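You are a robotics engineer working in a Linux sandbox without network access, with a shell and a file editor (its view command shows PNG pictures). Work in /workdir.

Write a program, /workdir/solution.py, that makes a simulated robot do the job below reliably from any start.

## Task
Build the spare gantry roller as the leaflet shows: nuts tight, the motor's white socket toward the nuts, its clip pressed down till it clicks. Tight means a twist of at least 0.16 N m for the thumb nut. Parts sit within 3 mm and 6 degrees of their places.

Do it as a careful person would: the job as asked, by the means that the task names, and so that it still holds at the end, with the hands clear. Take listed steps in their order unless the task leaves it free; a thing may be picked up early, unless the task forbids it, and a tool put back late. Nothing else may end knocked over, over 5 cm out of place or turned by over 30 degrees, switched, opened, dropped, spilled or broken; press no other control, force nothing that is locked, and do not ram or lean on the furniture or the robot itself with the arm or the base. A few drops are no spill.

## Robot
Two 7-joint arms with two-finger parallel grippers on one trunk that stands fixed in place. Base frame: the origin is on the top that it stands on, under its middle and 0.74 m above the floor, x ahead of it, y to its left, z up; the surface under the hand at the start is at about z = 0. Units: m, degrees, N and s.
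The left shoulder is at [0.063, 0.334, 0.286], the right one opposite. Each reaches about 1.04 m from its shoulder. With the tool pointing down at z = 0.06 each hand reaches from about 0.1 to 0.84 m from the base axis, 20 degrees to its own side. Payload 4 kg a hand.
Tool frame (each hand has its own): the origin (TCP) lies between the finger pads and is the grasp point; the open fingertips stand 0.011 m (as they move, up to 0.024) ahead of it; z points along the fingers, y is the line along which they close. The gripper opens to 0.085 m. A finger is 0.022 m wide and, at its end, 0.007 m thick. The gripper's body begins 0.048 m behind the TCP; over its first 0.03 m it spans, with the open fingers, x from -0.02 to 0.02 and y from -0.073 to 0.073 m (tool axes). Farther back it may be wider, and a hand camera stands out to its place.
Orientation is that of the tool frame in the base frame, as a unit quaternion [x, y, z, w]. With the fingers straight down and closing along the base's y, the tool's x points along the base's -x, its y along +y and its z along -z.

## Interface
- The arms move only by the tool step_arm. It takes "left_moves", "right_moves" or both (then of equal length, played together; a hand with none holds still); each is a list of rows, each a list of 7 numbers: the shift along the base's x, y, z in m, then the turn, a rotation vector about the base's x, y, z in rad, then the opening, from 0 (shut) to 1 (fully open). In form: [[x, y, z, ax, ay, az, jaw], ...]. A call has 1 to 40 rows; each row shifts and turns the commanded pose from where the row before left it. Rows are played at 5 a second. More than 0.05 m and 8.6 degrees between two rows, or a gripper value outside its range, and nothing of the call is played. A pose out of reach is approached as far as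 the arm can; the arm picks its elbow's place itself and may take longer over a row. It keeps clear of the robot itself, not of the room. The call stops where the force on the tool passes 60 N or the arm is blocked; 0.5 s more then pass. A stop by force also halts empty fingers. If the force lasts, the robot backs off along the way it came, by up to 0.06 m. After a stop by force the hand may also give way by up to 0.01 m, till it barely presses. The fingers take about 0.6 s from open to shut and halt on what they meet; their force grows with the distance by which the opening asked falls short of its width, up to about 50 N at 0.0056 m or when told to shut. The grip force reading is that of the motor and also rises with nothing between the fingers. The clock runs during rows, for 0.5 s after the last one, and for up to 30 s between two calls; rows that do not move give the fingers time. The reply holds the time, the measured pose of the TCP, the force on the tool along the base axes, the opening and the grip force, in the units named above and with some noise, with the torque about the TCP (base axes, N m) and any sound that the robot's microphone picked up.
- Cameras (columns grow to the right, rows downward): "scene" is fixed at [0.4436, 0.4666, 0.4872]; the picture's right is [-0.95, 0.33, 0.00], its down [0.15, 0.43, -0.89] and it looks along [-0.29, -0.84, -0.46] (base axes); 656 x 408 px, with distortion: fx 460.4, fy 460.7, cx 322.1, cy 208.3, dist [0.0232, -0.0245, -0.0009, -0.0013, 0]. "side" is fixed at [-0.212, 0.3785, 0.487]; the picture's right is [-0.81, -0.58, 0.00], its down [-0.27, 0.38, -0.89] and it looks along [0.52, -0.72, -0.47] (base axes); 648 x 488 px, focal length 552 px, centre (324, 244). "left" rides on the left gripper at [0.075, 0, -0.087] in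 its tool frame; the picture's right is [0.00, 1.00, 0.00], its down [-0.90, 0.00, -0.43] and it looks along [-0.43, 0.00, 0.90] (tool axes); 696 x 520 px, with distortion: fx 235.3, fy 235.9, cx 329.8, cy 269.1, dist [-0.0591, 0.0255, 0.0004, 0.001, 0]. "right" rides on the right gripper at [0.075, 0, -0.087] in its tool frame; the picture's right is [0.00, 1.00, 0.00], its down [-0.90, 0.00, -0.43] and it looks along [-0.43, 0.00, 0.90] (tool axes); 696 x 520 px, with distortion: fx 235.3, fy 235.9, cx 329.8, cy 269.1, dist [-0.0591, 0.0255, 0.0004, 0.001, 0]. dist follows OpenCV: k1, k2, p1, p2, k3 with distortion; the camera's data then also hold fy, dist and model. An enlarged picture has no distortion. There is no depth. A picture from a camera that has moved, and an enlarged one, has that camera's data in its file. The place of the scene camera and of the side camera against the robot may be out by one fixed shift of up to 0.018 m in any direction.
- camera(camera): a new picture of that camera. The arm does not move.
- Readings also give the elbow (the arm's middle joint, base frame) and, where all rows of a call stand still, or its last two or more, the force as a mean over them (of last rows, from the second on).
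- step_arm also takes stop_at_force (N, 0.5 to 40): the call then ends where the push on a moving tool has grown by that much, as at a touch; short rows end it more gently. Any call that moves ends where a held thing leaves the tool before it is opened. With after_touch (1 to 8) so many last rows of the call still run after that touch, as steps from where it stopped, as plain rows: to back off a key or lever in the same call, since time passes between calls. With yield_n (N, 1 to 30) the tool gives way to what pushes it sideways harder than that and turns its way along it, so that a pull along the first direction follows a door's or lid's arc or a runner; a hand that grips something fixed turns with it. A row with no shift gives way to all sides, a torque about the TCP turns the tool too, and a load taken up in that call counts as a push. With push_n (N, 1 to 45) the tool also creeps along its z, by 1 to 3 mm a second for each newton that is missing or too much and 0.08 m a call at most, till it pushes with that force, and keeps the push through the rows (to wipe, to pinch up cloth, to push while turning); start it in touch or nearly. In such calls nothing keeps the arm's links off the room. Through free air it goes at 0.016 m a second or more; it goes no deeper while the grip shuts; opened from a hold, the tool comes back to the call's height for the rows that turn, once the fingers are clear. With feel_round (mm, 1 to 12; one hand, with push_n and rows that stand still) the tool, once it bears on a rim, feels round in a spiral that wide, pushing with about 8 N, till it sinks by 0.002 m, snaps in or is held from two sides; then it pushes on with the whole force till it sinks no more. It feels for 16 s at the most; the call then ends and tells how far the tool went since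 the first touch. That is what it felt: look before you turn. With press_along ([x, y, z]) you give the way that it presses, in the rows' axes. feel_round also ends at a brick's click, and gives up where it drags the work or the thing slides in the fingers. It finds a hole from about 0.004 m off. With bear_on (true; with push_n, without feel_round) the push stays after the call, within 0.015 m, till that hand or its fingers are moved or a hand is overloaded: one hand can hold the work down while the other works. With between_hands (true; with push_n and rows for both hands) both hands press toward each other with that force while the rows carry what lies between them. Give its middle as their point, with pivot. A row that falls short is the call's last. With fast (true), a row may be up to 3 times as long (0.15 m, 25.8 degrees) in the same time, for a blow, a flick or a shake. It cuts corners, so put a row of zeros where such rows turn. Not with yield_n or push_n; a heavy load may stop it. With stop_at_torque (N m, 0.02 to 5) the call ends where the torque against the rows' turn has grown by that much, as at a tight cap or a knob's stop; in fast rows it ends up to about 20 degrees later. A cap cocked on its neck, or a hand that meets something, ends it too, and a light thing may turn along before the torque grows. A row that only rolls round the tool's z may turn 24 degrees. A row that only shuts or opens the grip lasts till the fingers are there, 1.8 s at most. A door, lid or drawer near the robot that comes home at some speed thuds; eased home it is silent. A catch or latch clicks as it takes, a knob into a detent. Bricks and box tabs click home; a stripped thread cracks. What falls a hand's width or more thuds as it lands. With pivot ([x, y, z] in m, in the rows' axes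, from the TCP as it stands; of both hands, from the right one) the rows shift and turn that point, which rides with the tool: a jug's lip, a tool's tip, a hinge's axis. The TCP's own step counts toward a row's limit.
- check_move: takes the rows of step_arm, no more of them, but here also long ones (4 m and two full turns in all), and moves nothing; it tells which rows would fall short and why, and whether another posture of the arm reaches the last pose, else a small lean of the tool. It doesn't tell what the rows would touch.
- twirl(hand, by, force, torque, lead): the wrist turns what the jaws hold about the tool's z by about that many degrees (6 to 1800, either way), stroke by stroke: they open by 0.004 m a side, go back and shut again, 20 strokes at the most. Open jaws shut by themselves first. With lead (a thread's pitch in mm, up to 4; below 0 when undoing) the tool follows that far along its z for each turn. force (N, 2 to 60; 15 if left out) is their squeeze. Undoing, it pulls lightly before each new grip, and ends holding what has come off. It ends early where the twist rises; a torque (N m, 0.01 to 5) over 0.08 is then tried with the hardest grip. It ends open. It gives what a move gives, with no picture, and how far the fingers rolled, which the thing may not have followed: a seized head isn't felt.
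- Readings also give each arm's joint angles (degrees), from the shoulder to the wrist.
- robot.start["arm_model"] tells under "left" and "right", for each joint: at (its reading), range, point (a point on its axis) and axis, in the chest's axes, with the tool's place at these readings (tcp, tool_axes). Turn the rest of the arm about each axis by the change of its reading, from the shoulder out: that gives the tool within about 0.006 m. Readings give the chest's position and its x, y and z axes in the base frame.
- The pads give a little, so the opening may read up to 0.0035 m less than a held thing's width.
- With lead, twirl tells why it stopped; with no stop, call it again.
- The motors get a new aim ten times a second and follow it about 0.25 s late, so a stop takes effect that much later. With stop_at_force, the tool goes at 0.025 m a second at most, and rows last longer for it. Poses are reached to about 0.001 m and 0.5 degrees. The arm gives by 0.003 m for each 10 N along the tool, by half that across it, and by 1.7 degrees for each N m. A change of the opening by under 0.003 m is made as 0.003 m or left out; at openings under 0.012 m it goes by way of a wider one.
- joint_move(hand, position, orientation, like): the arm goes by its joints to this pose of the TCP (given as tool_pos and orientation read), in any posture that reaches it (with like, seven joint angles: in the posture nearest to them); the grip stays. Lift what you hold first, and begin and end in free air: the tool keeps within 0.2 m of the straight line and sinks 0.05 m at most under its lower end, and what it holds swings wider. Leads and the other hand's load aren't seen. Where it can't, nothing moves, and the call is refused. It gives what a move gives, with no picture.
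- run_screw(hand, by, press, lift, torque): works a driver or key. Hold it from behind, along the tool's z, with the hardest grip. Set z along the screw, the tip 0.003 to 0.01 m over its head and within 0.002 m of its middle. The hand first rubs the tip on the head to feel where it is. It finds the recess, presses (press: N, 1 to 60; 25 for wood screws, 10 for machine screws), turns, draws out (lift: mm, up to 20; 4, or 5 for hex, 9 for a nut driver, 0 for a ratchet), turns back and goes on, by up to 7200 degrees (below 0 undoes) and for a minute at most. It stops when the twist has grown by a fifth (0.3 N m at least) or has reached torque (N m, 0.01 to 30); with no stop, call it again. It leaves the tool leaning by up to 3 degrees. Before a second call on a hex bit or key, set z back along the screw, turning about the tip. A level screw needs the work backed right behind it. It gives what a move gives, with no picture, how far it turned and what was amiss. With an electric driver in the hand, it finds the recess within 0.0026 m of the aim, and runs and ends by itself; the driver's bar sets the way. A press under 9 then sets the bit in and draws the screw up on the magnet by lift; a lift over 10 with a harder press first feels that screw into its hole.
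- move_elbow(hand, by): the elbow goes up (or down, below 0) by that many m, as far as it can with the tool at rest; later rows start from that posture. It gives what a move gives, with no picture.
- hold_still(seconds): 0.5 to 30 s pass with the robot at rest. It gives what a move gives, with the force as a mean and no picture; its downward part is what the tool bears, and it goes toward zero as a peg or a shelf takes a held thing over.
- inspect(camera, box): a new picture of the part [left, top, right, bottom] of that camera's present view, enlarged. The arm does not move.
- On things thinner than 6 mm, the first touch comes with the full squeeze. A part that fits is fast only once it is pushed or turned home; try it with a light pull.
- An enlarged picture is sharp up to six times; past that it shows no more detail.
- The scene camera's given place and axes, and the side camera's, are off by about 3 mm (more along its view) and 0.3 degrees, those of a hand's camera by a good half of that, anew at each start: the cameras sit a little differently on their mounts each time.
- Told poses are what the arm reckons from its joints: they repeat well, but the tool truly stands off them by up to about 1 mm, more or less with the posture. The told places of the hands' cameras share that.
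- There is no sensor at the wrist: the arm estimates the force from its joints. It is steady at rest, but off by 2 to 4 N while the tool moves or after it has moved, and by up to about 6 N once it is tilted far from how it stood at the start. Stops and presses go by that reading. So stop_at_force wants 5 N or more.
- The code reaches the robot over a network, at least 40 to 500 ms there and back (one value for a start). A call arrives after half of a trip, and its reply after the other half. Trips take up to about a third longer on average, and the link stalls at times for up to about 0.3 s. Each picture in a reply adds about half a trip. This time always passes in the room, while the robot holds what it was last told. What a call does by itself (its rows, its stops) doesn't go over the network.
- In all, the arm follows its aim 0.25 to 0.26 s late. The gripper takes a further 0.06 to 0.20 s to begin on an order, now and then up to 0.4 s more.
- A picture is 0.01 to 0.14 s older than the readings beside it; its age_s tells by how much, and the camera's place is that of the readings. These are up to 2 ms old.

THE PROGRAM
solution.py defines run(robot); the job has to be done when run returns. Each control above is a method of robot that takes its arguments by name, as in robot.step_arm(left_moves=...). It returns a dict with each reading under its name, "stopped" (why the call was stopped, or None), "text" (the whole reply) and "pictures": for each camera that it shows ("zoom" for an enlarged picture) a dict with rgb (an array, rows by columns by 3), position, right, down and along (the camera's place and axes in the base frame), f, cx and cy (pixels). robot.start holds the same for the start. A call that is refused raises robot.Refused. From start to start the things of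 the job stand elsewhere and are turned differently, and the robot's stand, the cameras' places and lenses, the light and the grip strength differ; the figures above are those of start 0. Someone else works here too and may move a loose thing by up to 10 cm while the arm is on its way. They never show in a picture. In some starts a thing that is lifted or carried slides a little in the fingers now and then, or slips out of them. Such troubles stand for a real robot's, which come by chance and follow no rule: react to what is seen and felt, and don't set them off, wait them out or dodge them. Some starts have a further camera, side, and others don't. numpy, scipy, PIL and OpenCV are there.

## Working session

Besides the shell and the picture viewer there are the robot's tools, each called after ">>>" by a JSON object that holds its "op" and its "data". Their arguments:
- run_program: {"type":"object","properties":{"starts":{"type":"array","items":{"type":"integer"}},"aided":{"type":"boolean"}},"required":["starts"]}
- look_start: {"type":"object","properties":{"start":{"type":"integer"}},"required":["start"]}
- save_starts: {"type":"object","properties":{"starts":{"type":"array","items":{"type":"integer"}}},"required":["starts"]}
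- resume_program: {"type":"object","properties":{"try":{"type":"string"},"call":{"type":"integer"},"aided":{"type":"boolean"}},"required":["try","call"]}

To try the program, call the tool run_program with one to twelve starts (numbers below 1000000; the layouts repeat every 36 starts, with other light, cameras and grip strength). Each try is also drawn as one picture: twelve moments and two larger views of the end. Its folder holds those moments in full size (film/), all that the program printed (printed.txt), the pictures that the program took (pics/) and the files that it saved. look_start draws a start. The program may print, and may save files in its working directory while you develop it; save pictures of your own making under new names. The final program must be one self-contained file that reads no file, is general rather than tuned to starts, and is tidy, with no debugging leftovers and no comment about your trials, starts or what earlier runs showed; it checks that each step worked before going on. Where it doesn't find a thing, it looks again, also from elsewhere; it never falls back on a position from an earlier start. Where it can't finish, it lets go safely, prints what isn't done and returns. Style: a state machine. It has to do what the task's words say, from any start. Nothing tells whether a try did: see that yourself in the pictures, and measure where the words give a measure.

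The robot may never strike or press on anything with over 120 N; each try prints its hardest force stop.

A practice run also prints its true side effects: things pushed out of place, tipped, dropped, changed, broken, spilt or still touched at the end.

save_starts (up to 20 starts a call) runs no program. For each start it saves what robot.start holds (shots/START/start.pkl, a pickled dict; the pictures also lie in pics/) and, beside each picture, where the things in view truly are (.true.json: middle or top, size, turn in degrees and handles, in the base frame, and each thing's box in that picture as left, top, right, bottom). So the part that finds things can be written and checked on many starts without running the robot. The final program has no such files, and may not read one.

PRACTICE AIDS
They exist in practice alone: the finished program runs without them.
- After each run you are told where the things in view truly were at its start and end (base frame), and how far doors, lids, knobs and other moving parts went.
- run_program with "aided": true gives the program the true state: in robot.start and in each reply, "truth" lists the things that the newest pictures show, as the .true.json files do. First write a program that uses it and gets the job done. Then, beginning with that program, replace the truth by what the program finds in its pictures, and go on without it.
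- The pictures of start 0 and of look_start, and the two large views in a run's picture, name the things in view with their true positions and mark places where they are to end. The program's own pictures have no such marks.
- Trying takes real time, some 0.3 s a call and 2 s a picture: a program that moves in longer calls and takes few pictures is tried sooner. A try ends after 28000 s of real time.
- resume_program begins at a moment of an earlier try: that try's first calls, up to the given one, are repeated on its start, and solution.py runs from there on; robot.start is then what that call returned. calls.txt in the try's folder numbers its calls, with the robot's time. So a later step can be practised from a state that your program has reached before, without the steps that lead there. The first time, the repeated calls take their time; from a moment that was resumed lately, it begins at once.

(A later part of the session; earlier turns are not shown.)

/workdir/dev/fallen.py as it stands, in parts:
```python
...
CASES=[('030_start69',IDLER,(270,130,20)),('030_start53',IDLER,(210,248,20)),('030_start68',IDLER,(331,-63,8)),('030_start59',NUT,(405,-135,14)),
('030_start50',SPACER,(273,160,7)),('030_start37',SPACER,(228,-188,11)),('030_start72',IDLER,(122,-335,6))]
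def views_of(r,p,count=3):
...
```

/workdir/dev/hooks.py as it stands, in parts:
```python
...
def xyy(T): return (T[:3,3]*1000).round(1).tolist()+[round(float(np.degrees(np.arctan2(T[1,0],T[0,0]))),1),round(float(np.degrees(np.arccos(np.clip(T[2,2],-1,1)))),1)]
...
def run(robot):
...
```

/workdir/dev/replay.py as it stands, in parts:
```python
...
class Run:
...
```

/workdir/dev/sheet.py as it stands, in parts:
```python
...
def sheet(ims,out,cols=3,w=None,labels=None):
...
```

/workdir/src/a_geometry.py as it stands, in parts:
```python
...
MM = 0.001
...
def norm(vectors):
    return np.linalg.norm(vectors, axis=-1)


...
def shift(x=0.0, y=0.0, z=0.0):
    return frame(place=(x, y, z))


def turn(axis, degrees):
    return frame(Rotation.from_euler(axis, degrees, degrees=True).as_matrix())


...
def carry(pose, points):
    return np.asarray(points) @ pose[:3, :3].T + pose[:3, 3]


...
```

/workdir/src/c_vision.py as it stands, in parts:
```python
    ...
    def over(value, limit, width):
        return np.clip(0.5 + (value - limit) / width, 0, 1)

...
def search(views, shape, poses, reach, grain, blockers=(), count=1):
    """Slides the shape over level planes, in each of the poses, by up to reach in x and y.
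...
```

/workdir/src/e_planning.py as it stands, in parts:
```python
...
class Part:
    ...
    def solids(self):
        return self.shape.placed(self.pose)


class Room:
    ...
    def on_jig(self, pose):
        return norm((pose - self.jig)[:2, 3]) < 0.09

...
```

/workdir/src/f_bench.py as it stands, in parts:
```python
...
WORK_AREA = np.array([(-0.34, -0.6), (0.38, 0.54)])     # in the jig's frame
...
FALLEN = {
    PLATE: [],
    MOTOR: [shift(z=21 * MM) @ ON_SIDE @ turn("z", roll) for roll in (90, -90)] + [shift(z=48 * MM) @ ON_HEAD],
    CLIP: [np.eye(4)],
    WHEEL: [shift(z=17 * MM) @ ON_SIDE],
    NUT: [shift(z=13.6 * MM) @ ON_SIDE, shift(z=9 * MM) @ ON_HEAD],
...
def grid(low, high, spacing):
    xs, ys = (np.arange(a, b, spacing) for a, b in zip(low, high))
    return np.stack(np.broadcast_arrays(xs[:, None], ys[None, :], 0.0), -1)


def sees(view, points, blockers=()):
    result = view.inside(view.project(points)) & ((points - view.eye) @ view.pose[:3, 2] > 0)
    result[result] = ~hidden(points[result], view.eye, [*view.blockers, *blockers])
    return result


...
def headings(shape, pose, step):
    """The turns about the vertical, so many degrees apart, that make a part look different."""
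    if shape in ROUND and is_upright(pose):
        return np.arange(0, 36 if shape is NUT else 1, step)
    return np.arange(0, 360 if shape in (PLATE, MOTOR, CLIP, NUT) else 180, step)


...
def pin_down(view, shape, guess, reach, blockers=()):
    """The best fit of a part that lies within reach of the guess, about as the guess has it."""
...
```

```bash
cd /workdir; cat src/e_planning.py; cat dev/fallen.py dev/evalf.py dev/replay.py dev/drops.py dev/quick.py
```

```text
# ---------------------------------------------------------------- the room and the ways through it

MAST = [prism(circle(53, count=12), 0, 42), prism(circle(47, count=12), 42, 88), box(-112, 73, -28, 28, 85, 115),
        Solid(np.vstack([raised(rectangle(-10, 28, -16, 16), 110), raised(rectangle(-230, -180, -16, 16), 900)]) * MM)]
SHOULDER = Solid(np.vstack([raised(circle(radius, count=12), z) for radius, z in ((58, 235), (64, 241), (64, 332), (58, 338))]) * MM)
ARM_BASES = [solid.moved(shift(0.06, y)) for y in (0.33, -0.33)
             for solid in (prism(circle(47, count=12), 0, 235), SHOULDER, box(-58, -30, -25, 25, 0, 100))]
NEXT_WORKPLACE = box(170, 600, 560, 1300, 0, 300)
STEEPEST = 52    # degrees that the tool may lean from upright
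SWEEP = 125      # degrees that it may roll to either side while it turns a nut


@dataclass(eq=False)
class Part:
    shape: Shape
    pose: np.ndarray
    score: float = 1.0
    seated: bool = False

    def solids(self):
        return self.shape.placed(self.pose)


class Room:
    """What the arms must keep clear of."""

    def __init__(self):
        self.jig = None
        self.furniture, self.walls, self.parts = [], [], []
        self.ghosts = []    # sightings that came to nothing
        self.tried = []     # poses of the tool that have not led on with the present part
        self.clutter = None

    def tall_things(self):
        return MAST + ARM_BASES + self.furniture

    def seated_things(self):
        return [solid for part in self.parts if part.seated for solid in part.solids()]

    def small_things(self, without=None):
        solids = [] if self.jig is None else JIG.placed(self.jig)
        return solids + [solid for part in self.parts if part is not without for solid in part.solids()]

    def on_jig(self, pose):
        return norm((pose - self.jig)[:2, 3]) < 0.09

    def gauge(self, without=None, extra=(), cap=0.04):
        """A function that gives the least clearance in each row of a set of balls."""
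        tall, small = self.tall_things() + self.walls + list(extra), self.small_things(without)

        def clearance(centres, radii):
            points, sizes = centres.reshape(-1, 3), np.broadcast_to(radii, centres.shape[:-1]).ravel()
            free = distance_to(tall, points, cap + radii.max()) - sizes - 0.003
            low = np.flatnonzero(points[:, 2] - sizes < 0.125 + cap)
            if len(low):
                reach = cap + sizes[low].max()
                near = distance_to(small, points[low], reach)
                if self.clutter is not None:
                    near = np.minimum(near, self.clutter.query(points[low], distance_upper_bound=reach)[0] - 0.002)
                free[low] = np.minimum(free[low], near - sizes[low])
            return np.minimum(free, cap).reshape(centres.shape[:-1]).min(-1)

        return clearance


@dataclass
class Reach:
    """A way to bring the tool to a pose: by the joints to the hover, then straight on."""
    tool: np.ndarray
    hover: np.ndarray
    joints: np.ndarray
    cost: float


def travel_time(start, end):
    return abs(np.asarray(end) - start).max(-1) / 20 + abs(np.asarray(end) - start).sum(-1) / 200


def outline_balls(shape, pose):
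    points = np.vstack([shape.rims[::3, :3], *(solid.corners[::2] for solid in shape.solids)])
    return raised(carry(pose, points), 0)


class Planner:
    """Chooses postures and routes, and keeps the idle arm out of the way. Costs are in seconds."""

    def __init__(self, room, hands):
        self.room, self.hands = room, hands
        self.dice = np.random.default_rng(0)
        self.working = hands[1]

    def other(self, hand):
        return next(other for other in self.hands if other is not hand)

    def change_cost(self, hand):
        return 6 * (hand is not self.working) + 10 * (not hand.calibrated)

    def hand_cost(self, clearance, tool, hover, balls):
        """The cost of the tool's straight way from the hover; infinite where it would touch."""
        way = hover[:3, 3] - tool[:3, 3]
        centres = carry(tool, balls[:, :3])
        if (centres[:, 2] - balls[:, 3] * 1.1).min() < 0.5 * MM:
            return np.inf
        free = clearance(centres + np.array([0, 0.15, 0.35, 0.65, 1])[:, None, None] * way, balls[:, 3]).min()
        return np.inf if free < 0.7 * MM else 6 * max(0.0, 1 - free / 0.012) + 25 * max(0.0, 1 - free / 0.004) ** 2

    def reach(self, hand, clearance, tool, hover, cost=0.0):
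        """The arm's best posture for a straight way between hover and tool, or None."""
        arm = hand.arm
        low, swivel = arm.postures(tool)
        if not len(low):
            return None
        high, reached = arm.solve(low, hover)
        slack = np.minimum(arm.slack(low), arm.slack(high))
        free = clearance(*arm.balls(np.vstack([low, high]), WRIST_BALLS[3:7])).reshape(2, -1).min(0)
        costs = swivel / 25 + np.maximum(0, 14 - slack) ** 2 / 12 + 12 * (1 - free / 0.04) ** 2
        costs[~reached | (slack < 1.5) | (free < 0.002)] = np.inf
        best = (costs + 0.3 * travel_time(hand.joints, high)).argmin()
        return Reach(tool, hover, high[best], cost + costs[best]) if np.isfinite(costs[best]) else None

    def quickest(self, options, rise=0.0, tries=12):
        """Of (cost, hand, tool) options, the best hand and reach; the tool comes down by rise from a free place."""
        clearance, balls, found = self.room.gauge(), gripper(85)[1], []
        for cost, hand, tool in sorted(options, key=lambda option: option[0]):
            hover = shift(z=rise) @ tool
            if clearance(carry(hover, balls[None, :, :3]), balls[:, 3])[0] > 0.02:
                reach = self.reach(hand, clearance, tool, hover, cost + self.dice.uniform(0, 1))
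                if reach:
                    found.append((reach.cost + travel_time(hand.joints, reach.joints), hand, reach))
            if len(found) == tries:
                break
        if not found:
            raise Trouble("no arm can get there")
        return min(found, key=lambda option: option[0])[1:]

    def roll_range(self, hand, nut, tool, gap):
        """How far the open hand may roll back and onward from the tool's pose, in degrees."""
        arm, idle = hand.arm, self.other(hand)
        clearance = self.room.gauge(nut, idle.arm.solids(idle.joints))
        middle = arm.rolled(hand.joints, tool, np.linspace(spin_to(tool, hand.pose), 0, 15))[-1]
        ends = []
        for rolls in (np.arange(0, -SWEEP - 1, -5), np.arange(0, SWEEP + 1, 5)):
            postures = arm.rolled(middle, tool, rolls)
            free = ((arm.slack(postures, (8, 8, 8, 0, 8, 4, 8)) > 0) & (clearance(*arm.balls(postures, WRIST_BALLS)) > 0.008)
                    & (clearance(*arm.balls(postures, gripper(round(gap / MM))[1])) > 0.7 * MM))
            ends.append(rolls[1:][np.logical_and.accumulate(free[1:])].tolist())
        return min(ends[0], default=0), max(ends[1], default=0)

    def passable(self, hand, clearance, balls, start, end):
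        """Whether the joints' straight way is one the robot takes, and clear of everything."""
        places = hand.arm.chain(np.linspace(start, end, 12))[0][:, 7]
        line = unit(places[-1] - places[0])
        along = np.clip((places - places[0]) @ line, 0, norm(places[-1] - places[0]))
        if norm(places - places[0] - np.outer(along, line)).max() > 0.18:
            return False
        if places[:, 2].min() < places[[0, -1], 2].min() - 0.04:
            return False
        count = int(max(norm(np.diff(places, axis=0)).sum() / 0.012, abs(end - start).max() / 6)) + 3
        centres, radii = hand.arm.balls(np.linspace(start, end, count), balls)
        free = np.minimum(clearance(centres, radii), (centres[..., 2] - radii).min(1))
        steps = np.arange(count)
        wanted = np.minimum(free[0] + 0.002 * steps, free[-1] + 0.002 * steps[::-1]) - 0.002
        return bool((free >= np.minimum(wanted, 0.012)).all())

    def route(self, hand, goal, clearance, balls, roundabout=False):
        """Postures that lead from the present one to the goal, or None."""
        arm, start = hand.arm, hand.joints

        def passable(a, b):
            return self.passable(hand, clearance, balls, a, b)

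        def lifted(joints, rise):
            above, reached = arm.solve(joints[None], shift(z=rise) @ arm.tool_pose(joints))
            return [above[0]] if reached[0] and arm.slack(above[0]) > 2 else []

        if not roundabout and passable(start, goal):
            return [goal]
        outward, inward = [[start]], [[goal]]
        for rise in (0.04, 0.1, 0.18):
            outward += [[start, via] for via in lifted(start, rise) if passable(start, via)]
            inward += [[via, goal] for via in lifted(goal, rise) if passable(via, goal)]
            for out, back in sorted(itertools.product(outward, inward), key=lambda pair: len(pair[0] + pair[1])):
                if not roundabout and len(out + back) > 2 and passable(out[-1], back[0]):
                    return out[1:] + back
        scatter = self.dice.normal(size=(800, 7)) * self.dice.uniform(5, 35, (800, 1))
        vias = start + self.dice.uniform(0.1, 0.9, (800, 1)) * (goal - start) + scatter
        vias = vias[arm.slack(vias) > 4]
        vias = vias[(arm.chain(vias)[0][:, 7, 2] > 0.15) & (clearance(*arm.balls(vias, balls[::4])) > 0.025)]
        for via in vias[np.argsort(travel_time(start, vias) + travel_time(goal, vias) + self.dice.uniform(0, 2, len(vias)))][:80]:
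            outward.sort(key=lambda out: len(out) + travel_time(out[-1], via))
            inward.sort(key=lambda back: len(back) + travel_time(back[0], via))
            out = next((out + [via] for out in outward[:4] if passable(out[-1], via)), None)
            back = next(([via] + back for back in inward[:4] if passable(via, back[0])), None)
            if out and back:
                return out[1:] + back[1:]
            outward += filter(None, [out])
            inward += filter(None, [back])
        return None

    def stride(self, hand, joints, pose=None, splits=3):
        """One move by the joints; where the robot refuses it, the same way in two halves."""
        try:
            hand.swing(hand.arm.tool_pose(joints) if pose is None else pose, joints)
        except Refusal:
            if not splits:
                raise
            self.stride(hand, (hand.joints + joints) / 2, None, splits - 1)
            self.stride(hand, joints, pose, splits - 1)

    def follow(self, hand, route, last_pose=None):
        for joints in route[:-1]:
            self.stride(hand, joints)
        self.stride(hand, route[-1], last_pose)

    def make_way(self, idle, busy, postures, margin):
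        """Parks the idle arm where the busy one, in all those postures, stays a margin off."""
        centres, radii = busy.arm.balls(postures, gripper(85)[1][::12])
        swept = cKDTree(centres.reshape(-1, 3))
        balls = gripper(85)[1]

        def room_left(joints):
            own, sizes = idle.arm.balls(joints, balls[::12])
            return (swept.query(own[:, 1:])[0] - sizes[1:]).min(1) - radii.max()

        if room_left(idle.joints)[0] > margin:
            return
        spread = self.dice.uniform(0.3, 1.3, (1500, 1)) * (45, 35, 20, 30, 15, 20, 0)
        spots = idle.joints + self.dice.normal(size=(1500, 7)) * spread
        places = idle.arm.chain(spots)[0]
        spots = spots[(idle.arm.slack(spots) > 12) & (places[:, 3:, 2].min(1) > 0.3) & (places[:, 3:, 0].min(1) > -0.1)]
        spots = spots[self.room.gauge(cap=0.06)(*idle.arm.balls(spots, balls[::12])) > 0.04]
        costs = travel_time(idle.joints, spots) - 60 * np.minimum(room_left(spots), margin + 0.12)
        clearance = self.room.gauge(extra=busy.arm.solids(busy.joints))
        for spot in spots[np.argsort(costs)][:8]:
            route = self.route(idle, spot, clearance, balls)
            if route:
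                self.follow(idle, route)
                return

    def back_away(self, hand, clearance, balls):
        """A short straight move into the freest space above the hand."""
        arm, start, ways = hand.arm, hand.joints, 0.07 * STAR[STAR[:, 2] > 0.1]
        ends = np.vstack([arm.solve(start[None], shift(*way) @ hand.order)[0] for way in ways])
        free = np.array([clearance(*arm.balls(start + share * (ends - start), balls)) for share in (0.15, 0.4, 0.7, 1)])
        merit = np.where((free.min(0) > 0) & (arm.slack(ends) > 2), free.sum(0) + 0.1 * ways[:, 2], -1)
        if merit.max() > 0:
            hand.move((shift(*ways[merit.argmax()]) @ hand.order, 0.02))

    def travel(self, hand, reach, load=None, in_hand=None, later=()):
        """Brings the hand to the reach's hover; load is the part that it holds, at in_hand."""
        balls = gripper(round(hand.gap / MM))[1]
        if load is not None:
            balls = np.vstack([balls, outline_balls(load.shape, in_hand)])
        idle = self.other(hand)
        low = hand.arm.solve(reach.joints[None], reach.tool)[0]
        stops = [hand.joints, reach.joints, low[0], *later]
        postures = np.vstack([np.linspace(a, b, 8) for a, b in zip(stops, stops[1:])])
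        for attempt in range(3):
            with contextlib.suppress(Refusal):
                self.make_way(idle, hand, postures, (0.02, 0.07, 0.12)[attempt])
            clearance = self.room.gauge(load, idle.arm.solids(idle.joints))
            route = self.route(hand, reach.joints, clearance, balls, roundabout=attempt == 2)
            with contextlib.suppress(Refusal):
                if route:
                    return self.follow(hand, route, reach.hover)
            if hand.pose[2, 3] < 0.25:
                self.back_away(hand, clearance, balls)
        raise Trouble(f"no clear route for the {hand.name} arm")
from replay import *
CASES=[('030_start69',IDLER,(270,130,20)),('030_start53',IDLER,(210,248,20)),('030_start68',IDLER,(331,-63,8)),('030_start59',NUT,(405,-135,14)),
('030_start50',SPACER,(273,160,7)),('030_start37',SPACER,(228,-188,11)),('030_start72',IDLER,(122,-335,6))]
def views_of(r,p,count=3):
    L=open(r.dir+'/log.txt').read().split('\n'); last=0; n=0
    for l in L:
        if l.startswith('#'): n=int(l.split()[0][1:])
        if l.startswith('DROP') or 'left the tool' in l or 'did not get' in l: last=n
    out=[]
    for n in sorted(r.files):
        if n>last and r.d['views'][n]['zoom']:
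            v=r.view(n)
            if sees(v,p[None])[0] and v.inside(v.project(p[None]),30)[0]: out.append(v)
            if len(out)==count: break
    return out
if __name__=='__main__':
    ims=[];lab=[]
    for run,sh,p in CASES:
        r=Run(run); p=np.array(p)*MM
        vs=views_of(r,p)
        for v in vs+[None]*(3-len(vs)):
            if v is None: ims.append(np.zeros((260,260,3),np.uint8)); lab.append(''); continue
            u=v.project(p); s=v.pixel_size(p); k=int(.035/s)
            im=cv2.getRectSubPix((255*(v.rgb/255)**.75).astype(np.uint8),(2*k,2*k),tuple(map(float,u)))
            ims.append(cv2.resize(im,(260,260),interpolation=cv2.INTER_CUBIC)); lab.append('%s #%d %.2f'%(run[9:],v.number,s*1e3))
    order=[i*3+j for j in range(3) for i in range(len(CASES))]
    sheet([ims[i] for i in order],'/workdir/view/a.png',len(CASES),labels=[lab[i] for i in order])
"""scores of fallen parts and of ghosts in seek pictures"""
from fallen import *
def evaluate(run,sh,p,count=8):
    r=Run(run); p=np.array(p)*MM; out=[]; gh=[]
    for v in views_of(r,p,count):
        room=r.room(v.number); room.parts=[q for q in room.parts if q.seated or q.shape is not sh]
        parts=[]
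        for level in (0,.014):
            for q in recognise(v,[sh],room,True,level): parts=merged(parts,q)
        true=[q for q in parts if norm((q.pose[:3,3]-p)[:2])<.006]
        out.append('%.2f%s(%.0f)'%(true[0].score,'L' if not is_upright(true[0].pose) else 'U',norm(true[0].pose[:3,3]-p)*1e3) if true else '-')
        gh+=['%.2f@%d,%d'%(q.score,*(carry(inverse(room.jig),q.pose[:3,3])*1e3)[:2]) for q in parts if q not in true and q.score<.62]
    print(run,sh.name,' '.join(out),'| ghosts',' '.join(gh),flush=True)
if __name__=='__main__':
    for c in CASES: evaluate(*c)
from lib import *
import json, os
SH={s.name:s for s in (JIG,BOARD,BASE,LEAFLET,*STOCK)}
class Run:
    def __init__(s,name):
        s.dir=sorted(glob.glob(f'/workdir/runs/{name}*'))[0]; s.d=pickle.load(open(s.dir+'/dump.pkl','rb')); s.start=int(s.dir.split('start')[-1].split('_')[0])
        files=[f for f in sorted(glob.glob(s.dir+'/pics/*.png'),key=lambda f:int(os.path.basename(f).split('_')[0])) if not os.path.basename(f).startswith('000')]
        s.files=dict(zip(sorted(s.d['views']),files[-len(s.d['views']):]))
    def view(s,n):
        m=s.d['views'][n]; f=s.files[n]; p=json.load(open(f[:-4]+'.json')); p['rgb']=cv2.imread(f)[...,::-1].copy()
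        v=View(p,m['bench'],[x.moved(m['tool']) for x in gripper(round(m['gap']/MM))[0]]+[Solid(c) for c in m['blockers']]); v.meta=m; v.number=n
        if 'mount' in m: v.pose=v.pose@m['mount']; m['camera']=CAMERA@m['mount']
        else: v.pose=m['pose']
        return v
    def room(s,n=None):
        r=Room(); r.jig=s.d['jig']; r.furniture=[Solid(c) for c in s.d['furniture']]; r.walls=[Solid(c) for c in s.d['walls']]
        r.clutter=None if s.d['clutter'] is None else cKDTree(s.d['clutter'])
        r.parts=[Part(SH[a],b,c,d) for a,b,c,d in s.d['parts']] if n is None else [Part(SH[a],b,1,d) for a,b,d in s.d['views'][n]['parts']]
        return r
    def last_fit(s,n): 
        f=[f for f in s.d['fits'] if n in f[0]]; return f[-1] if f else None
    def show(s,ns,out='view/a.png',cols=4,w=490):
        ims=[]
        for n in ns:
            f=s.last_fit(n); ims.append(over(s.view(n),[(SH[f[1]],f[3])] if f else []))
        sheet(ims,out,cols,w=w,labels=list(ns))
if __name__=='__main__':
    r=Run(sys.argv[1]); ns=[int(a) for a in sys.argv[2:]] or sorted(r.files); r.show(ns,cols=min(len(ns),3 if len(ns)<10 else 5),w=660 if len(ns)<10 else 396)
# practice only: lets parts fall on purpose to exercise the recovery
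import os as _os
_R = np.random.default_rng(int(_tm.time() * 1000) % 100000 + _os.getpid())
_DROPPED = set()
_bring = Job.bring
def bring(self):
    key, shape = len(self.todo), self.plan.part.shape
    if key in _DROPPED or not self.plan.to_seat: return _bring(self)
    _DROPPED.add(key)
    if _R.random() > {IDLER: .5, SPACER: .5, WHEEL: .5, NUT: .6}.get(shape, .5): return _bring(self)
    hand = self.hand; over = _R.random() < .25
    if over: _bring(self)
    a = _R.uniform(0, 2 * np.pi); d = np.array([np.cos(a), np.sin(a), 0])
    goal = nudged(hand.order, np.r_[d * _R.uniform(0.02, 0.05) + (0, 0, 0.01), _R.normal(size=3) * (.25, .25, 0) * (shape in ROUND or .5)])
    c, r = hand.arm.balls(hand.arm.solve(hand.joints[None], shift(*0.03 * d) @ goal)[0], gripper(50)[1])
    if self.room.gauge(self.plan.part)(c, r)[0] < 0.012: goal, d = hand.order, 0 * d
    hand.move((goal, 0.02))
    hand.jaws(hand.gap + 0.008)
    hand.play(hand.rows(hand.order, shift(*0.03 * d) @ hand.order, 0.008) + hand.still(2))
    hand.set_gap(0)
    say('DROP', shape.name, 'over' if over else '', xyy(hand.pose @ self.in_hand))
    raise Trouble("dropped on purpose")
Job.bring = bring
# only the third nut is run down
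_run_down = Job.run_down
def run_down(self):
    if self.wanted(NUT) > 1:
        self.withdraw(self.plan.place, 0.02)
        part = self.plan.part; part.pose, part.seated = shift(z=0.0065) @ self.seat, True
        self.todo.pop(0); self.setbacks, self.unfinished = 0, None
        return self.choose
    return _run_down(self)
Job.run_down = run_down
```

```bash
cd /workdir; cat dev/hooks.py dev/lib.py dev/w6.py dev/sum.sh; python dev/fallen.py
```

```text
# DEV HOOKS
import pickle as _pk, time as _tm, traceback as _tb
np.set_printoptions(precision=4, suppress=True, linewidth=200)
_LOG = []; _T0 = _tm.time()
def say(*a):
    if not _LOG: _LOG.append(open('log.txt', 'w'))
    print(*a, file=_LOG[0], flush=True)
def xyy(T): return (T[:3,3]*1000).round(1).tolist()+[round(float(np.degrees(np.arctan2(T[1,0],T[0,0]))),1),round(float(np.degrees(np.arccos(np.clip(T[2,2],-1,1)))),1)]
_N = [0, None]
_call = Link.call
def call(self, control, **k):
    cpu = _tm.process_time() - (_N[1] or _tm.process_time())
    try: r = _call(self, control, **k)
    except Trouble as e:
        say('REFUSED', e, k.get('position'), np.round(k.get('like', 0))); _N[1] = _tm.process_time(); raise
    _N[0] += 1; R = self.readings
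    h = k.get('hand') or k.get('camera') or ('left' if 'left_moves' in k else 'right' if 'right_moves' in k else None)
    line = '#%d t%.1f r%.0f cpu%.1f %s %s' % (_N[0], R['time_s'], _tm.time() - _T0, cpu, control, h or '')
    if control not in ('camera', 'inspect', 'hold_still'):
        rows = k.get(h + '_moves')
        line += ' ' + str({a: b for a, b in k.items() if a not in ('hand', 'position', 'orientation', 'like', h + '_moves')} or '')
        if rows: line += ' %drows d%s jaw%.1f' % (len(rows), (np.array(rows)[:, :3].sum(0) * 1000).round(1), rows[-1][6] * 85.3)
        line += ' -> %s F%s gap%.1f gf%.0f q%s' % ((np.array(R[h + '_tool_pos']) * 1000).round(1), R[h + '_force'], R[h + '_finger_gap'] * 1000, R[h + '_grasp_force'], np.round(R[h + '_joint angles']).astype(int))
        if 'like' in k: line += ' off%.0f' % abs(np.array(k['like']) - R[h + '_joint angles']).max()
    extra = [l for l in r['text'].split('\n') if l.strip() and not l.startswith(('time_s', 'left_', 'right_', 'chest', 'stopped')) and (control == 'twirl' or 'joints allow' not in l)]
    if control not in ('camera', 'inspect'): line += ' | ' + ' / '.join(extra) if extra else ''
    if control == 'step_arm' and (r.get('stopped') or 23 < rows[-1][6] * 85.3 < 26 or 27 < R[h + '_finger_gap'] * 1e3 < 29): line += ' T%s' % R[h + '_wrist_torque']
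    if r.get('stopped'): line += ' STOP:' + (str(r['stopped'])[:19] + ' touch' if 'as much as was asked' in r['stopped'] and control == 'step_arm' else str(r['stopped']))
    say(line); _N[1] = _tm.process_time()
    return r
Link.call = call
_V = {}
_pic = Hand.picture
def picture(self, window=None, blockers=()):
    v = _pic(self, window, blockers); v.number = _N[0]
    _V[v.number] = dict(hand=self.name, camera=self.camera, pose=v.pose, bench=v.bench, tool=self.pose, gap=self.gap, blockers=[b.corners for b in blockers],
                        joints=self.joints, zoom=window is not None, parts=[(p.shape.name, p.pose, p.seated) for p in _JOB[0].room.parts], jig=_JOB[0].room.jig)
    return v
Hand.picture = picture
_FITS = []
_fit = fit
def fit(views, shape, guess, slack, reaches, blockers=()):
    f = _fit(views, shape, guess, slack, reaches, blockers)
    _FITS.append(([getattr(v, 'number', 0) for v in views], shape.name, guess, f.pose, f.support, f.colour, f.seen))
    return f
_JOB = []
_init = Job.__init__
def init(self, robot):
    _JOB.append(self); _init(self, robot)
Job.__init__ = init
_CHECKPOINTS = ('choose', 'aim', 'tighten', 'press', 'seek', 'recover')
def _named():
    d = {('shape', x.name): x for x in (JIG, BOARD, BASE, LEAFLET, *STOCK)}
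    d.update({('grip', sh.name, i): g for sh in GRIPS for i, g in enumerate(GRIPS[sh])})
    d.update({('class', k): v for k, v in globals().items() if isinstance(v, type) and v.__module__ == Job.__module__})
    return d
def _save(job, state):
    import io, zlib
    ids = {id(v): k for k, v in _named().items()}; ids[id(job.link.robot)] = ('robot',)
    ids.update({id(h.first_view.rgb): ('none',) for h in job.hands}); ids.update({id(h.first_view.tones): ('dict',) for h in job.hands})
    if 'pictures' in job.link.readings: ids[id(job.link.readings['pictures'])] = ('dict',)
    class P(_pk.Pickler):
        def persistent_id(self, o): return ids.get(id(o))
        def reducer_override(self, o):
            if type(o).__name__ == 'method': return (str, (o.__name__,))
            return NotImplemented
    b = io.BytesIO()
    try: P(b).dump((job, state, _N[0]))
    except Exception as e: say('no checkpoint', e); return
    open('cp_%d_%s.z' % (_N[0], state), 'wb').write(zlib.compress(b.getvalue()))
def _load(blob, robot):
    import io, zlib
    named = _named()
    class U(_pk.Unpickler):
        def persistent_load(self, k): return {'robot': robot, 'none': None, 'dict': {}}[k[0]] if len(k) == 1 else named[k]
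    job, state, n = U(io.BytesIO(zlib.decompress(blob))).load()
    _JOB.append(job); _N[0] = n
    job.room.__dict__.setdefault('tried', [])
    for h in job.hands: h.first_view.tones = {}
    job.link.readings.update(robot.start)
    if isinstance(getattr(job, 'unfinished', None), str): job.unfinished = getattr(job, job.unfinished)
    return job, state
_U = [1e3, 1e3, 1e3, 57.3, 57.3, 57.3]
def _d(a, b): return (step_between(a, b) * _U).round(1)
def _f(f): return 'sup%.2f col%.2f seen%.2f' % (f.support, f.colour, f.seen)
def _wrap(cls, name):
    f = getattr(cls, name)
    def g(self, *a, **k):
        if cls is Job:
            say('==', name)
            if name in _CHECKPOINTS: _save(self, name)
        before = a[1].pose if name == 'locate' else None
        try: r = f(self, *a, **k)
        except Trouble as e:
            if cls is Job: say('TROUBLE in', name, ':', e)
            raise
        if name == 'calibrate': say('mount', _d(np.eye(4), inverse(CAMERA) @ a[0].camera), 'jig', xyy(self.room.jig))
        if name in ('choose', 'recover') and self.plan and r in (self.approach, self.bring):
            p = self.plan; say('plan', p.part.shape.name, xyy(p.part.pose), p.hand.name, 'pitch', p.grip.pitch, 'cost %.1f pick %.1f place %.1f' % (p.cost, p.pick.cost, p.place.cost), p.pick.joints.round(), p.place.joints.round(), '' if p.to_seat else 'ASIDE %s' % xyy(p.place.tool @ inverse(p.grip.pose)))
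        if name == 'locate': say('locate', a[1].shape.name, xyy(r.pose), _d(before, r.pose), _f(r))
        if name == 'in_fingers': say('held', a[1].name, _d(a[2], r.pose), _f(r))
 
        if name == 'jig_from': say('seat', _d(self.room.jig, r), 'sup%.2f seen%.2f' % (_FITS[-1][4], _FITS[-1][6]))
        if name == 'shows_seated':
            b = _FITS[-1]; say('on_seat', a[1].shape.name, r, _d(a[2], b[3]), np.round(b[4:], 2))
        if name in ('run_down', 'tighten', 'start_nut'): say('turned %.0f real %.0f' % (self.turned, _tm.time() - _T0), xyy(self.hand.order))
        if name == 'insert': say('inserted', _d(self.goal @ inverse(self.in_hand), self.hand.pose), 'entry %.1f' % (self.entry() * 1e3))
        if name in ('survey', 'seek'):
            say('parts', '; '.join('%s %d,%d,%d/%d %.2f' % (p.shape.name, *xyy(p.pose)[:3], xyy(p.pose)[4], p.score) for p in self.room.parts if not p.seated))
        return r
    g.__name__ = name
    setattr(cls, name, g)
for _n in 'orient survey seek choose approach drag pick bring aim insert start_nut run_down tighten revisit release press verify recover finish give_up'.split():
    if hasattr(Job, _n): _wrap(Job, _n)
for _n in 'calibrate locate in_fingers jig_from shows_seated'.split(): _wrap(Lookout, _n)
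_run = run
def run(robot):
    try: _run(robot)
    except Exception:
        say(_tb.format_exc()); print('CRASH', _tb.format_exc()[-150:])
    finally:
        j = _JOB[0]
        import resource; say('MAXRSS', resource.getrusage(resource.RUSAGE_SELF).ru_maxrss // 1024)
        _pk.dump(dict(views=_V, fits=_FITS, jig=j.room.jig, furniture=[s.corners for s in j.room.furniture], walls=[s.corners for s in j.room.walls],
                      clutter=None if j.room.clutter is None else j.room.clutter.data, parts=[(p.shape.name, p.pose, p.score, p.seated) for p in j.room.parts]), open('dump.pkl', 'wb'))
"""loads src/*.py into one namespace for offline work"""
import glob, pickle, sys, time
sys.path.insert(0,'/workdir/dev')
for _f in sorted(glob.glob('/workdir/src/[a-z]_*.py')):
    exec(compile(open(_f).read(),_f,'exec'))
from sheet import sheet
from truth import things
np.set_printoptions(precision=4, suppress=True, linewidth=200)
def start(s): return pickle.load(open(f'/workdir/shots/{s}/start.pkl','rb'))
def xyy(T): return (T[:3,3]*1000).round(1).tolist()+[round(float(np.degrees(np.arctan2(T[1,0],T[0,0]))),1),round(float(np.degrees(np.arccos(np.clip(T[2,2],-1,1)))),1)]
def over(view,items,scale=1,crop=None,gamma=0.75):
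    im=cv2.resize((255*(view.rgb/255)**gamma).astype(np.uint8),None,fx=scale,fy=scale,interpolation=cv2.INTER_CUBIC)
    allp=[]
    for it in items:
        shape,pose=it[:2]; P,T,w=shape.edges(pose,view.eye,view.blockers+list(it[2] if len(it)>2 else []))
        uv=view.project(carry(pose,P))*scale; allp.append(uv)
        for (u,v),k in zip(uv,w):
            if 0<=u<im.shape[1] and 0<=v<im.shape[0]: im[int(v),int(u)]=(0,255,0) if k>.9 else (255,0,255); im[int(v),max(int(u)-1,0)]=im[int(v),int(u)]
    if crop is not None:
        uv=np.vstack(allp); a=np.maximum(uv.min(0)-crop,0).astype(int); b=(uv.max(0)+crop).astype(int); im=im[a[1]:b[1],a[0]:b[0]].copy()
    return im
def wire(view,solids,im=None,col=(0,255,0),scale=1):
    if im is None: im=cv2.resize((255*(view.rgb/255)**0.75).astype(np.uint8),None,fx=scale,fy=scale)
    for s in solids:
        C=s.corners; on=abs(C@s.planes[:,:3].T+s.planes[:,3])<2e-5
        for i in range(len(C)):
            for j in range(i):
                if (on[i]&on[j]).sum()>=2:
                    P=C[i]+np.linspace(0,1,30)[:,None]*(C[j]-C[i]); P=P[(P-view.eye)@view.pose[:3,2]>0.02]
                    if len(P)>1: cv2.polylines(im,[np.clip(view.project(P)*scale,-5e3,5e3).astype(np.int32)],False,col,1)
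    return im
from wclip import *
def explain(j,p):
    T=Tactics(j.planner,{h:0 for h in j.hands}); cl=j.room.gauge(p)
    print([ (s.corners.min(0).round(2),s.corners.max(0).round(2)) for s in j.room.walls])
    for g in GRIPS[p.shape]:
        for tw in twins(p.shape,p.pose):
            tool=tw@g.pose
            if lean_of(tool)>STEEPEST: continue
            balls = np.vstack([gripper(round(gap / MM))[1][::2] for gap in (g.opening, g.width)] + [WRIST_BALLS])
            hover=shift(z=.075)@tool
            s='p%d lean %.0f hc %.1f'%(g.pitch,lean_of(tool),j.planner.hand_cost(cl,tool,hover,balls))
            for h in j.hands:
                low,sw=h.arm.postures(tool)
                if not len(low): s+=' | %s none span %.0f'%(h.name,1e3*norm(tool[:3,3]-tool[:3,2]*h.arm.wrist-h.arm.shoulder)); continue
                high,reached=h.arm.solve(low,hover)
                slack=np.minimum(h.arm.slack(low),h.arm.slack(high))
                c,r=h.arm.balls(low,WRIST_BALLS[3:7])
                fr=np.array([[cl(c[i:i+1,k:k+1],r[k:k+1])[0] for k in range(c.shape[1])] for i in range(len(c))])
                b=fr.min(1).argmax()
                s+=' | %s slack %.0f free %.0f ball %d %s'%(h.name,slack[b],fr[b].min()*1e3,fr[b].argmin(),reached[b])
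            print(s)
if __name__=='__main__':
    j=clip_only(int(sys.argv[1]),int(sys.argv[2]),0,int(sys.argv[2])); explain(j,j.loose(CLIP)[0])
#!/bin/bash
# short account of a run
for r in "$@"; do f=$(ls -d /workdir/runs/$r* | head -1); echo "--- $f"
python3 - $f/log.txt <<'X'
import sys,re
L=open(sys.argv[1]).read().split('\n'); last=''; out=[]
for l in L:
    if l.startswith('#'): last=' '.join(l.split()[:3])
    if l.startswith('plan'):
        m=re.match(r'plan (\w+) \[(.*?)\] (\w+) pitch (\S+) cost (\S+)',l); out.append('%s %s/%s/p%s/c%.0f%s'%((last.split() or [""])[0],m[1],m[3][0],m[4],float(m[5]),' ASIDE' if 'ASIDE' in l else ''))
    elif l.startswith(('TROUBLE','REFUSED','== seek','== give_up','== finish','Traceback','DROP','MAXRSS','== drag','== revisit')) or 'False' in l[:20] or 'heard' in l: out.append('\n'+last+' '+(l[:150] if 'heard' not in l else l[l.index('heard'):][:40])+'\n')
    elif 'feel_round' in l: out.append('(feel)')
    elif l.startswith('held'):
        v=[float(x) for x in re.search(r'\[(.*?)\]',l)[1].split()]; s=float(re.search(r'sup([\d.]+)',l)[1])
        if s<.5 or max(map(abs,v[:3]))>2.5 or abs(v[4])>4: out.append('(%s)'%l[:70])
    elif l.startswith('locate') and float(re.search(r'sup([\d.]+)',l)[1])<.6: out.append('(%s)'%l[:120])
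    elif l.startswith('seat') and float(re.search(r'sup([\d.]+)',l)[1])<.45: out.append('(%s)'%l[:70])
print(' '.join(out).replace('\n \n','\n').replace('\n ','\n'),last)
X
done
```

View /workdir/view/a.png

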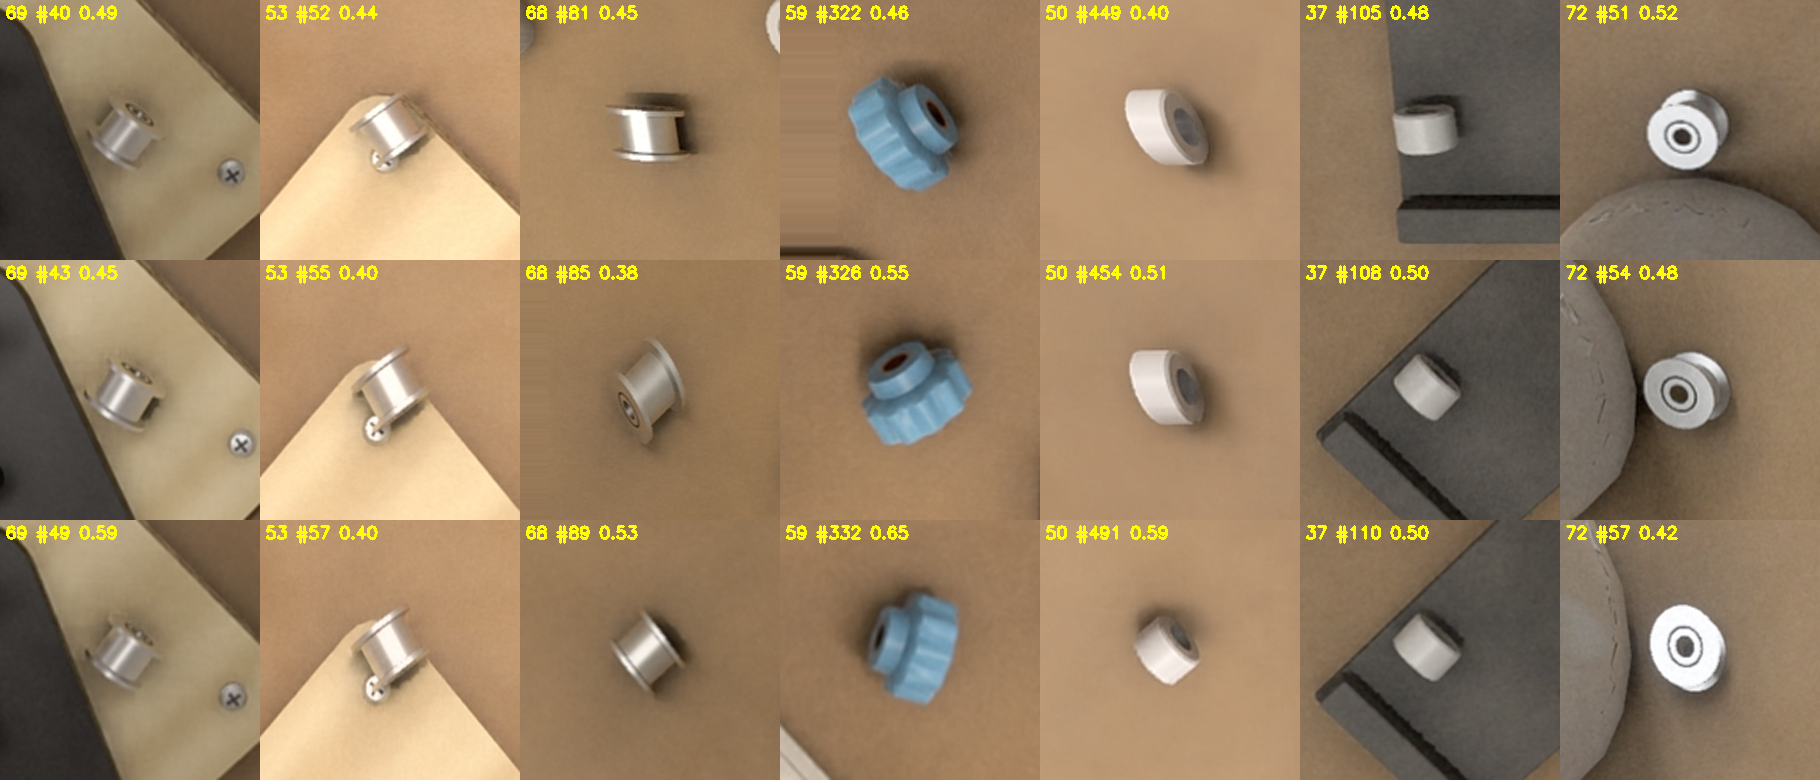

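```bash
cd /workdir; cat > dev/why.py <<'E'
from fallen import *
def why(run,sh,p,count=6):
    r=Run(run); p=np.array(p)*MM
    for v in views_of(r,p,count):
        room=r.room(v.number); room.parts=[q for q in room.parts if q.seated or q.shape is not sh]
        level=.014 if room.on_jig(shift(*p)) or p[2]>.018 else 0
        cells = carry(room.jig, grid((-0.09, -0.09), (0.1, 0.1), 0.02) if level else grid(*WORK_AREA, 0.02)).reshape(-1, 3)
        cells = cells[sees(v, cells + (0, 0, level))] + (0, 0, level)
        middle, reach = (cells.min(0) + cells.max(0)) / 2, np.ptp(cells[:, :2], axis=0) / 2 + 0.01
        blockers=[s for q in room.parts for s in q.solids()]
        rest=FALLEN[sh][0]
        poses = [shift(*middle) @ turn("z", yaw) @ rest for yaw in headings(sh, rest, 12)]
        c=search([v],sh,poses,reach,MM,blockers,30)
        hit=[i for i,(s,T) in enumerate(c) if norm((T[:3,3]-p)[:2])<.006]
        s='%s #%d top %.2f'%(run[9:],v.number,c[0][0])
        if hit:
            sc,T=c[hit[0]]; f=pin_down(v,sh,T,.004,blockers)
            s+=' rank %d %.2f fit %.2f sup %.2f col %.2f seen %.2f'%(hit[0],sc,f.score,f.support,f.colour,f.seen)+' %s'%xyy(f.pose)
            ims.append(over(v,[(sh,f.pose)],4,25)); 
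        print(s,flush=True)
ims=[]
for c in CASES[:5]: why(*c)
sheet([cv2.resize(i,(230,230)) for i in ims],'/workdir/view/a.png',8)
E
python dev/why.py
```

```text
69 #40 top 0.80 rank 1 0.61 fit 0.25 sup 0.27 col 0.90 seen 1.00 [271.8, 127.7, 22.4, -170.0, 90.1]
69 #43 top 0.78 rank 4 0.60 fit 0.34 sup 0.34 col 0.98 seen 1.00 [272.5, 128.1, 22.6, -165.0, 90.2]
69 #49 top 0.77 rank 2 0.65 fit 0.23 sup 0.23 col 1.00 seen 1.00 [271.3, 127.6, 22.3, -161.8, 90.0]
69 #55 top 0.66 rank 1 0.66 fit 0.35 sup 0.35 col 1.00 seen 1.00 [268.9, 128.3, 22.6, 101.2, 90.0]
69 #72 top 0.69 rank 10 0.58 fit 0.43 sup 0.44 col 0.95 seen 1.00 [272.0, 128.6, 22.0, 8.2, 89.8]
69 #75 top 0.80 rank 3 0.58 fit 0.26 sup 0.26 col 1.00 seen 1.00 [268.9, 129.6, 22.5, 20.9, 89.9]
53 #52 top 0.80 rank 17 0.59 fit 0.26 sup 0.26 col 1.00 seen 1.00 [209.9, 247.3, 22.4, -103.9, 90.1]
53 #55 top 0.69 rank 2 0.61 fit 0.39 sup 0.39 col 1.00 seen 1.00 [212.0, 249.5, 22.3, -12.3, 90.1]
53 #57 top 0.74 rank 4 0.60 fit 0.39 sup 0.39 col 1.00 seen 1.00 [211.3, 247.7, 22.2, -14.2, 90.3]
53 #60 top 0.78 rank 17 0.61 fit 0.25 sup 0.26 col 0.91 seen 1.00 [211.3, 244.4, 22.6, -116.2, 90.1]
53 #61 top 0.68 rank 3 0.58 fit 0.34 sup 0.34 col 1.00 seen 1.00 [211.1, 248.8, 22.4, -89.0, 90.1]
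53 #62 top 0.80 rank 16 0.57 fit 0.29 sup 0.29 col 1.00 seen 1.00 [211.0, 249.0, 22.4, -93.0, 90.0]
68 #81 top 0.68 rank 3 0.64 fit 0.61 sup 0.61 col 1.00 seen 0.79 [330.3, -63.3, 8.9, -6.7, 89.9]
68 #85 top 0.74 rank 17 0.60 fit 0.47 sup 0.47 col 1.00 seen 0.97 [329.3, -62.9, 8.0, 170.6, 89.8]
68 #89 top 0.74 rank 3 0.63 fit 0.40 sup 0.40 col 1.00 seen 0.91 [329.8, -63.5, 8.6, -95.9, 90.3]
68 #94 top 0.62 rank 2 0.58 fit 0.26 sup 0.27 col 0.92 seen 0.95 [329.8, -65.3, 8.9, 90.8, 89.9]
68 #101 top 0.69 rank 2 0.67 fit 0.60 sup 0.60 col 1.00 seen 0.77 [331.6, -62.9, 8.5, -6.7, 89.9]
68 #105 top 0.74 rank 3 0.59 fit 0.61 sup 0.61 col 1.00 seen 0.81 [330.2, -63.3, 8.9, -5.8, 89.9]
59 #322 top 0.63 rank 0 0.63 fit 0.55 sup 0.63 col 0.78 seen 1.00 [404.6, -135.0, 14.1, 122.0, 90.2]
59 #326 top 0.53 rank 0 0.53 fit 0.54 sup 0.62 col 0.78 seen 1.00 [404.2, -134.8, 13.5, -137.1, 90.0]
59 #332 top 0.51 rank 0 0.51 fit 0.17 sup 0.19 col 0.80 seen 1.00 [405.3, -135.4, 13.7, -5.8, 90.2]
59 #347 top 0.50 rank 0 0.50 fit 0.15 sup 0.17 col 0.83 seen 1.00 [403.8, -133.2, 13.7, -42.2, 90.2]
59 #361 top 0.60 rank 0 0.60 fit 0.41 sup 0.50 col 0.71 seen 1.00 [403.3, -135.3, 13.0, 119.8, 90.4]
59 #385 top 0.63 rank 0 0.63 fit 0.35 sup 0.51 col 0.47 seen 1.00 [402.8, -133.9, 13.4, 108.4, 90.2]
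50 #449 top 0.71 rank 1 0.55 fit 0.42 sup 0.64 col 0.44 seen 1.00 [273.2, 160.1, 7.5, -42.4, 90.4]
50 #454 top 0.50 rank 0 0.50 fit 0.37 sup 0.58 col 0.39 seen 1.00 [273.2, 160.1, 7.6, -45.0, 90.3]
50 #491 top 0.78 rank 0 0.78 fit 0.33 sup 0.51 col 0.40 seen 1.00 [273.1, 160.5, 7.3, -42.4, 90.1]
50 #494 top 0.75 rank 0 0.75 fit 0.51 sup 0.51 col 1.00 seen 1.00 [272.8, 160.5, 7.0, -47.2, 90.3]
50 #495 top 0.78 rank 0 0.78 fit 0.49 sup 0.49 col 1.00 seen 1.00 [272.7, 160.5, 6.8, -46.2, 90.3]
50 #498 top 0.75 rank 0 0.75 fit 0.65 sup 0.65 col 1.00 seen 1.00 [273.2, 160.4, 8.2, 135.9, 90.0]
```

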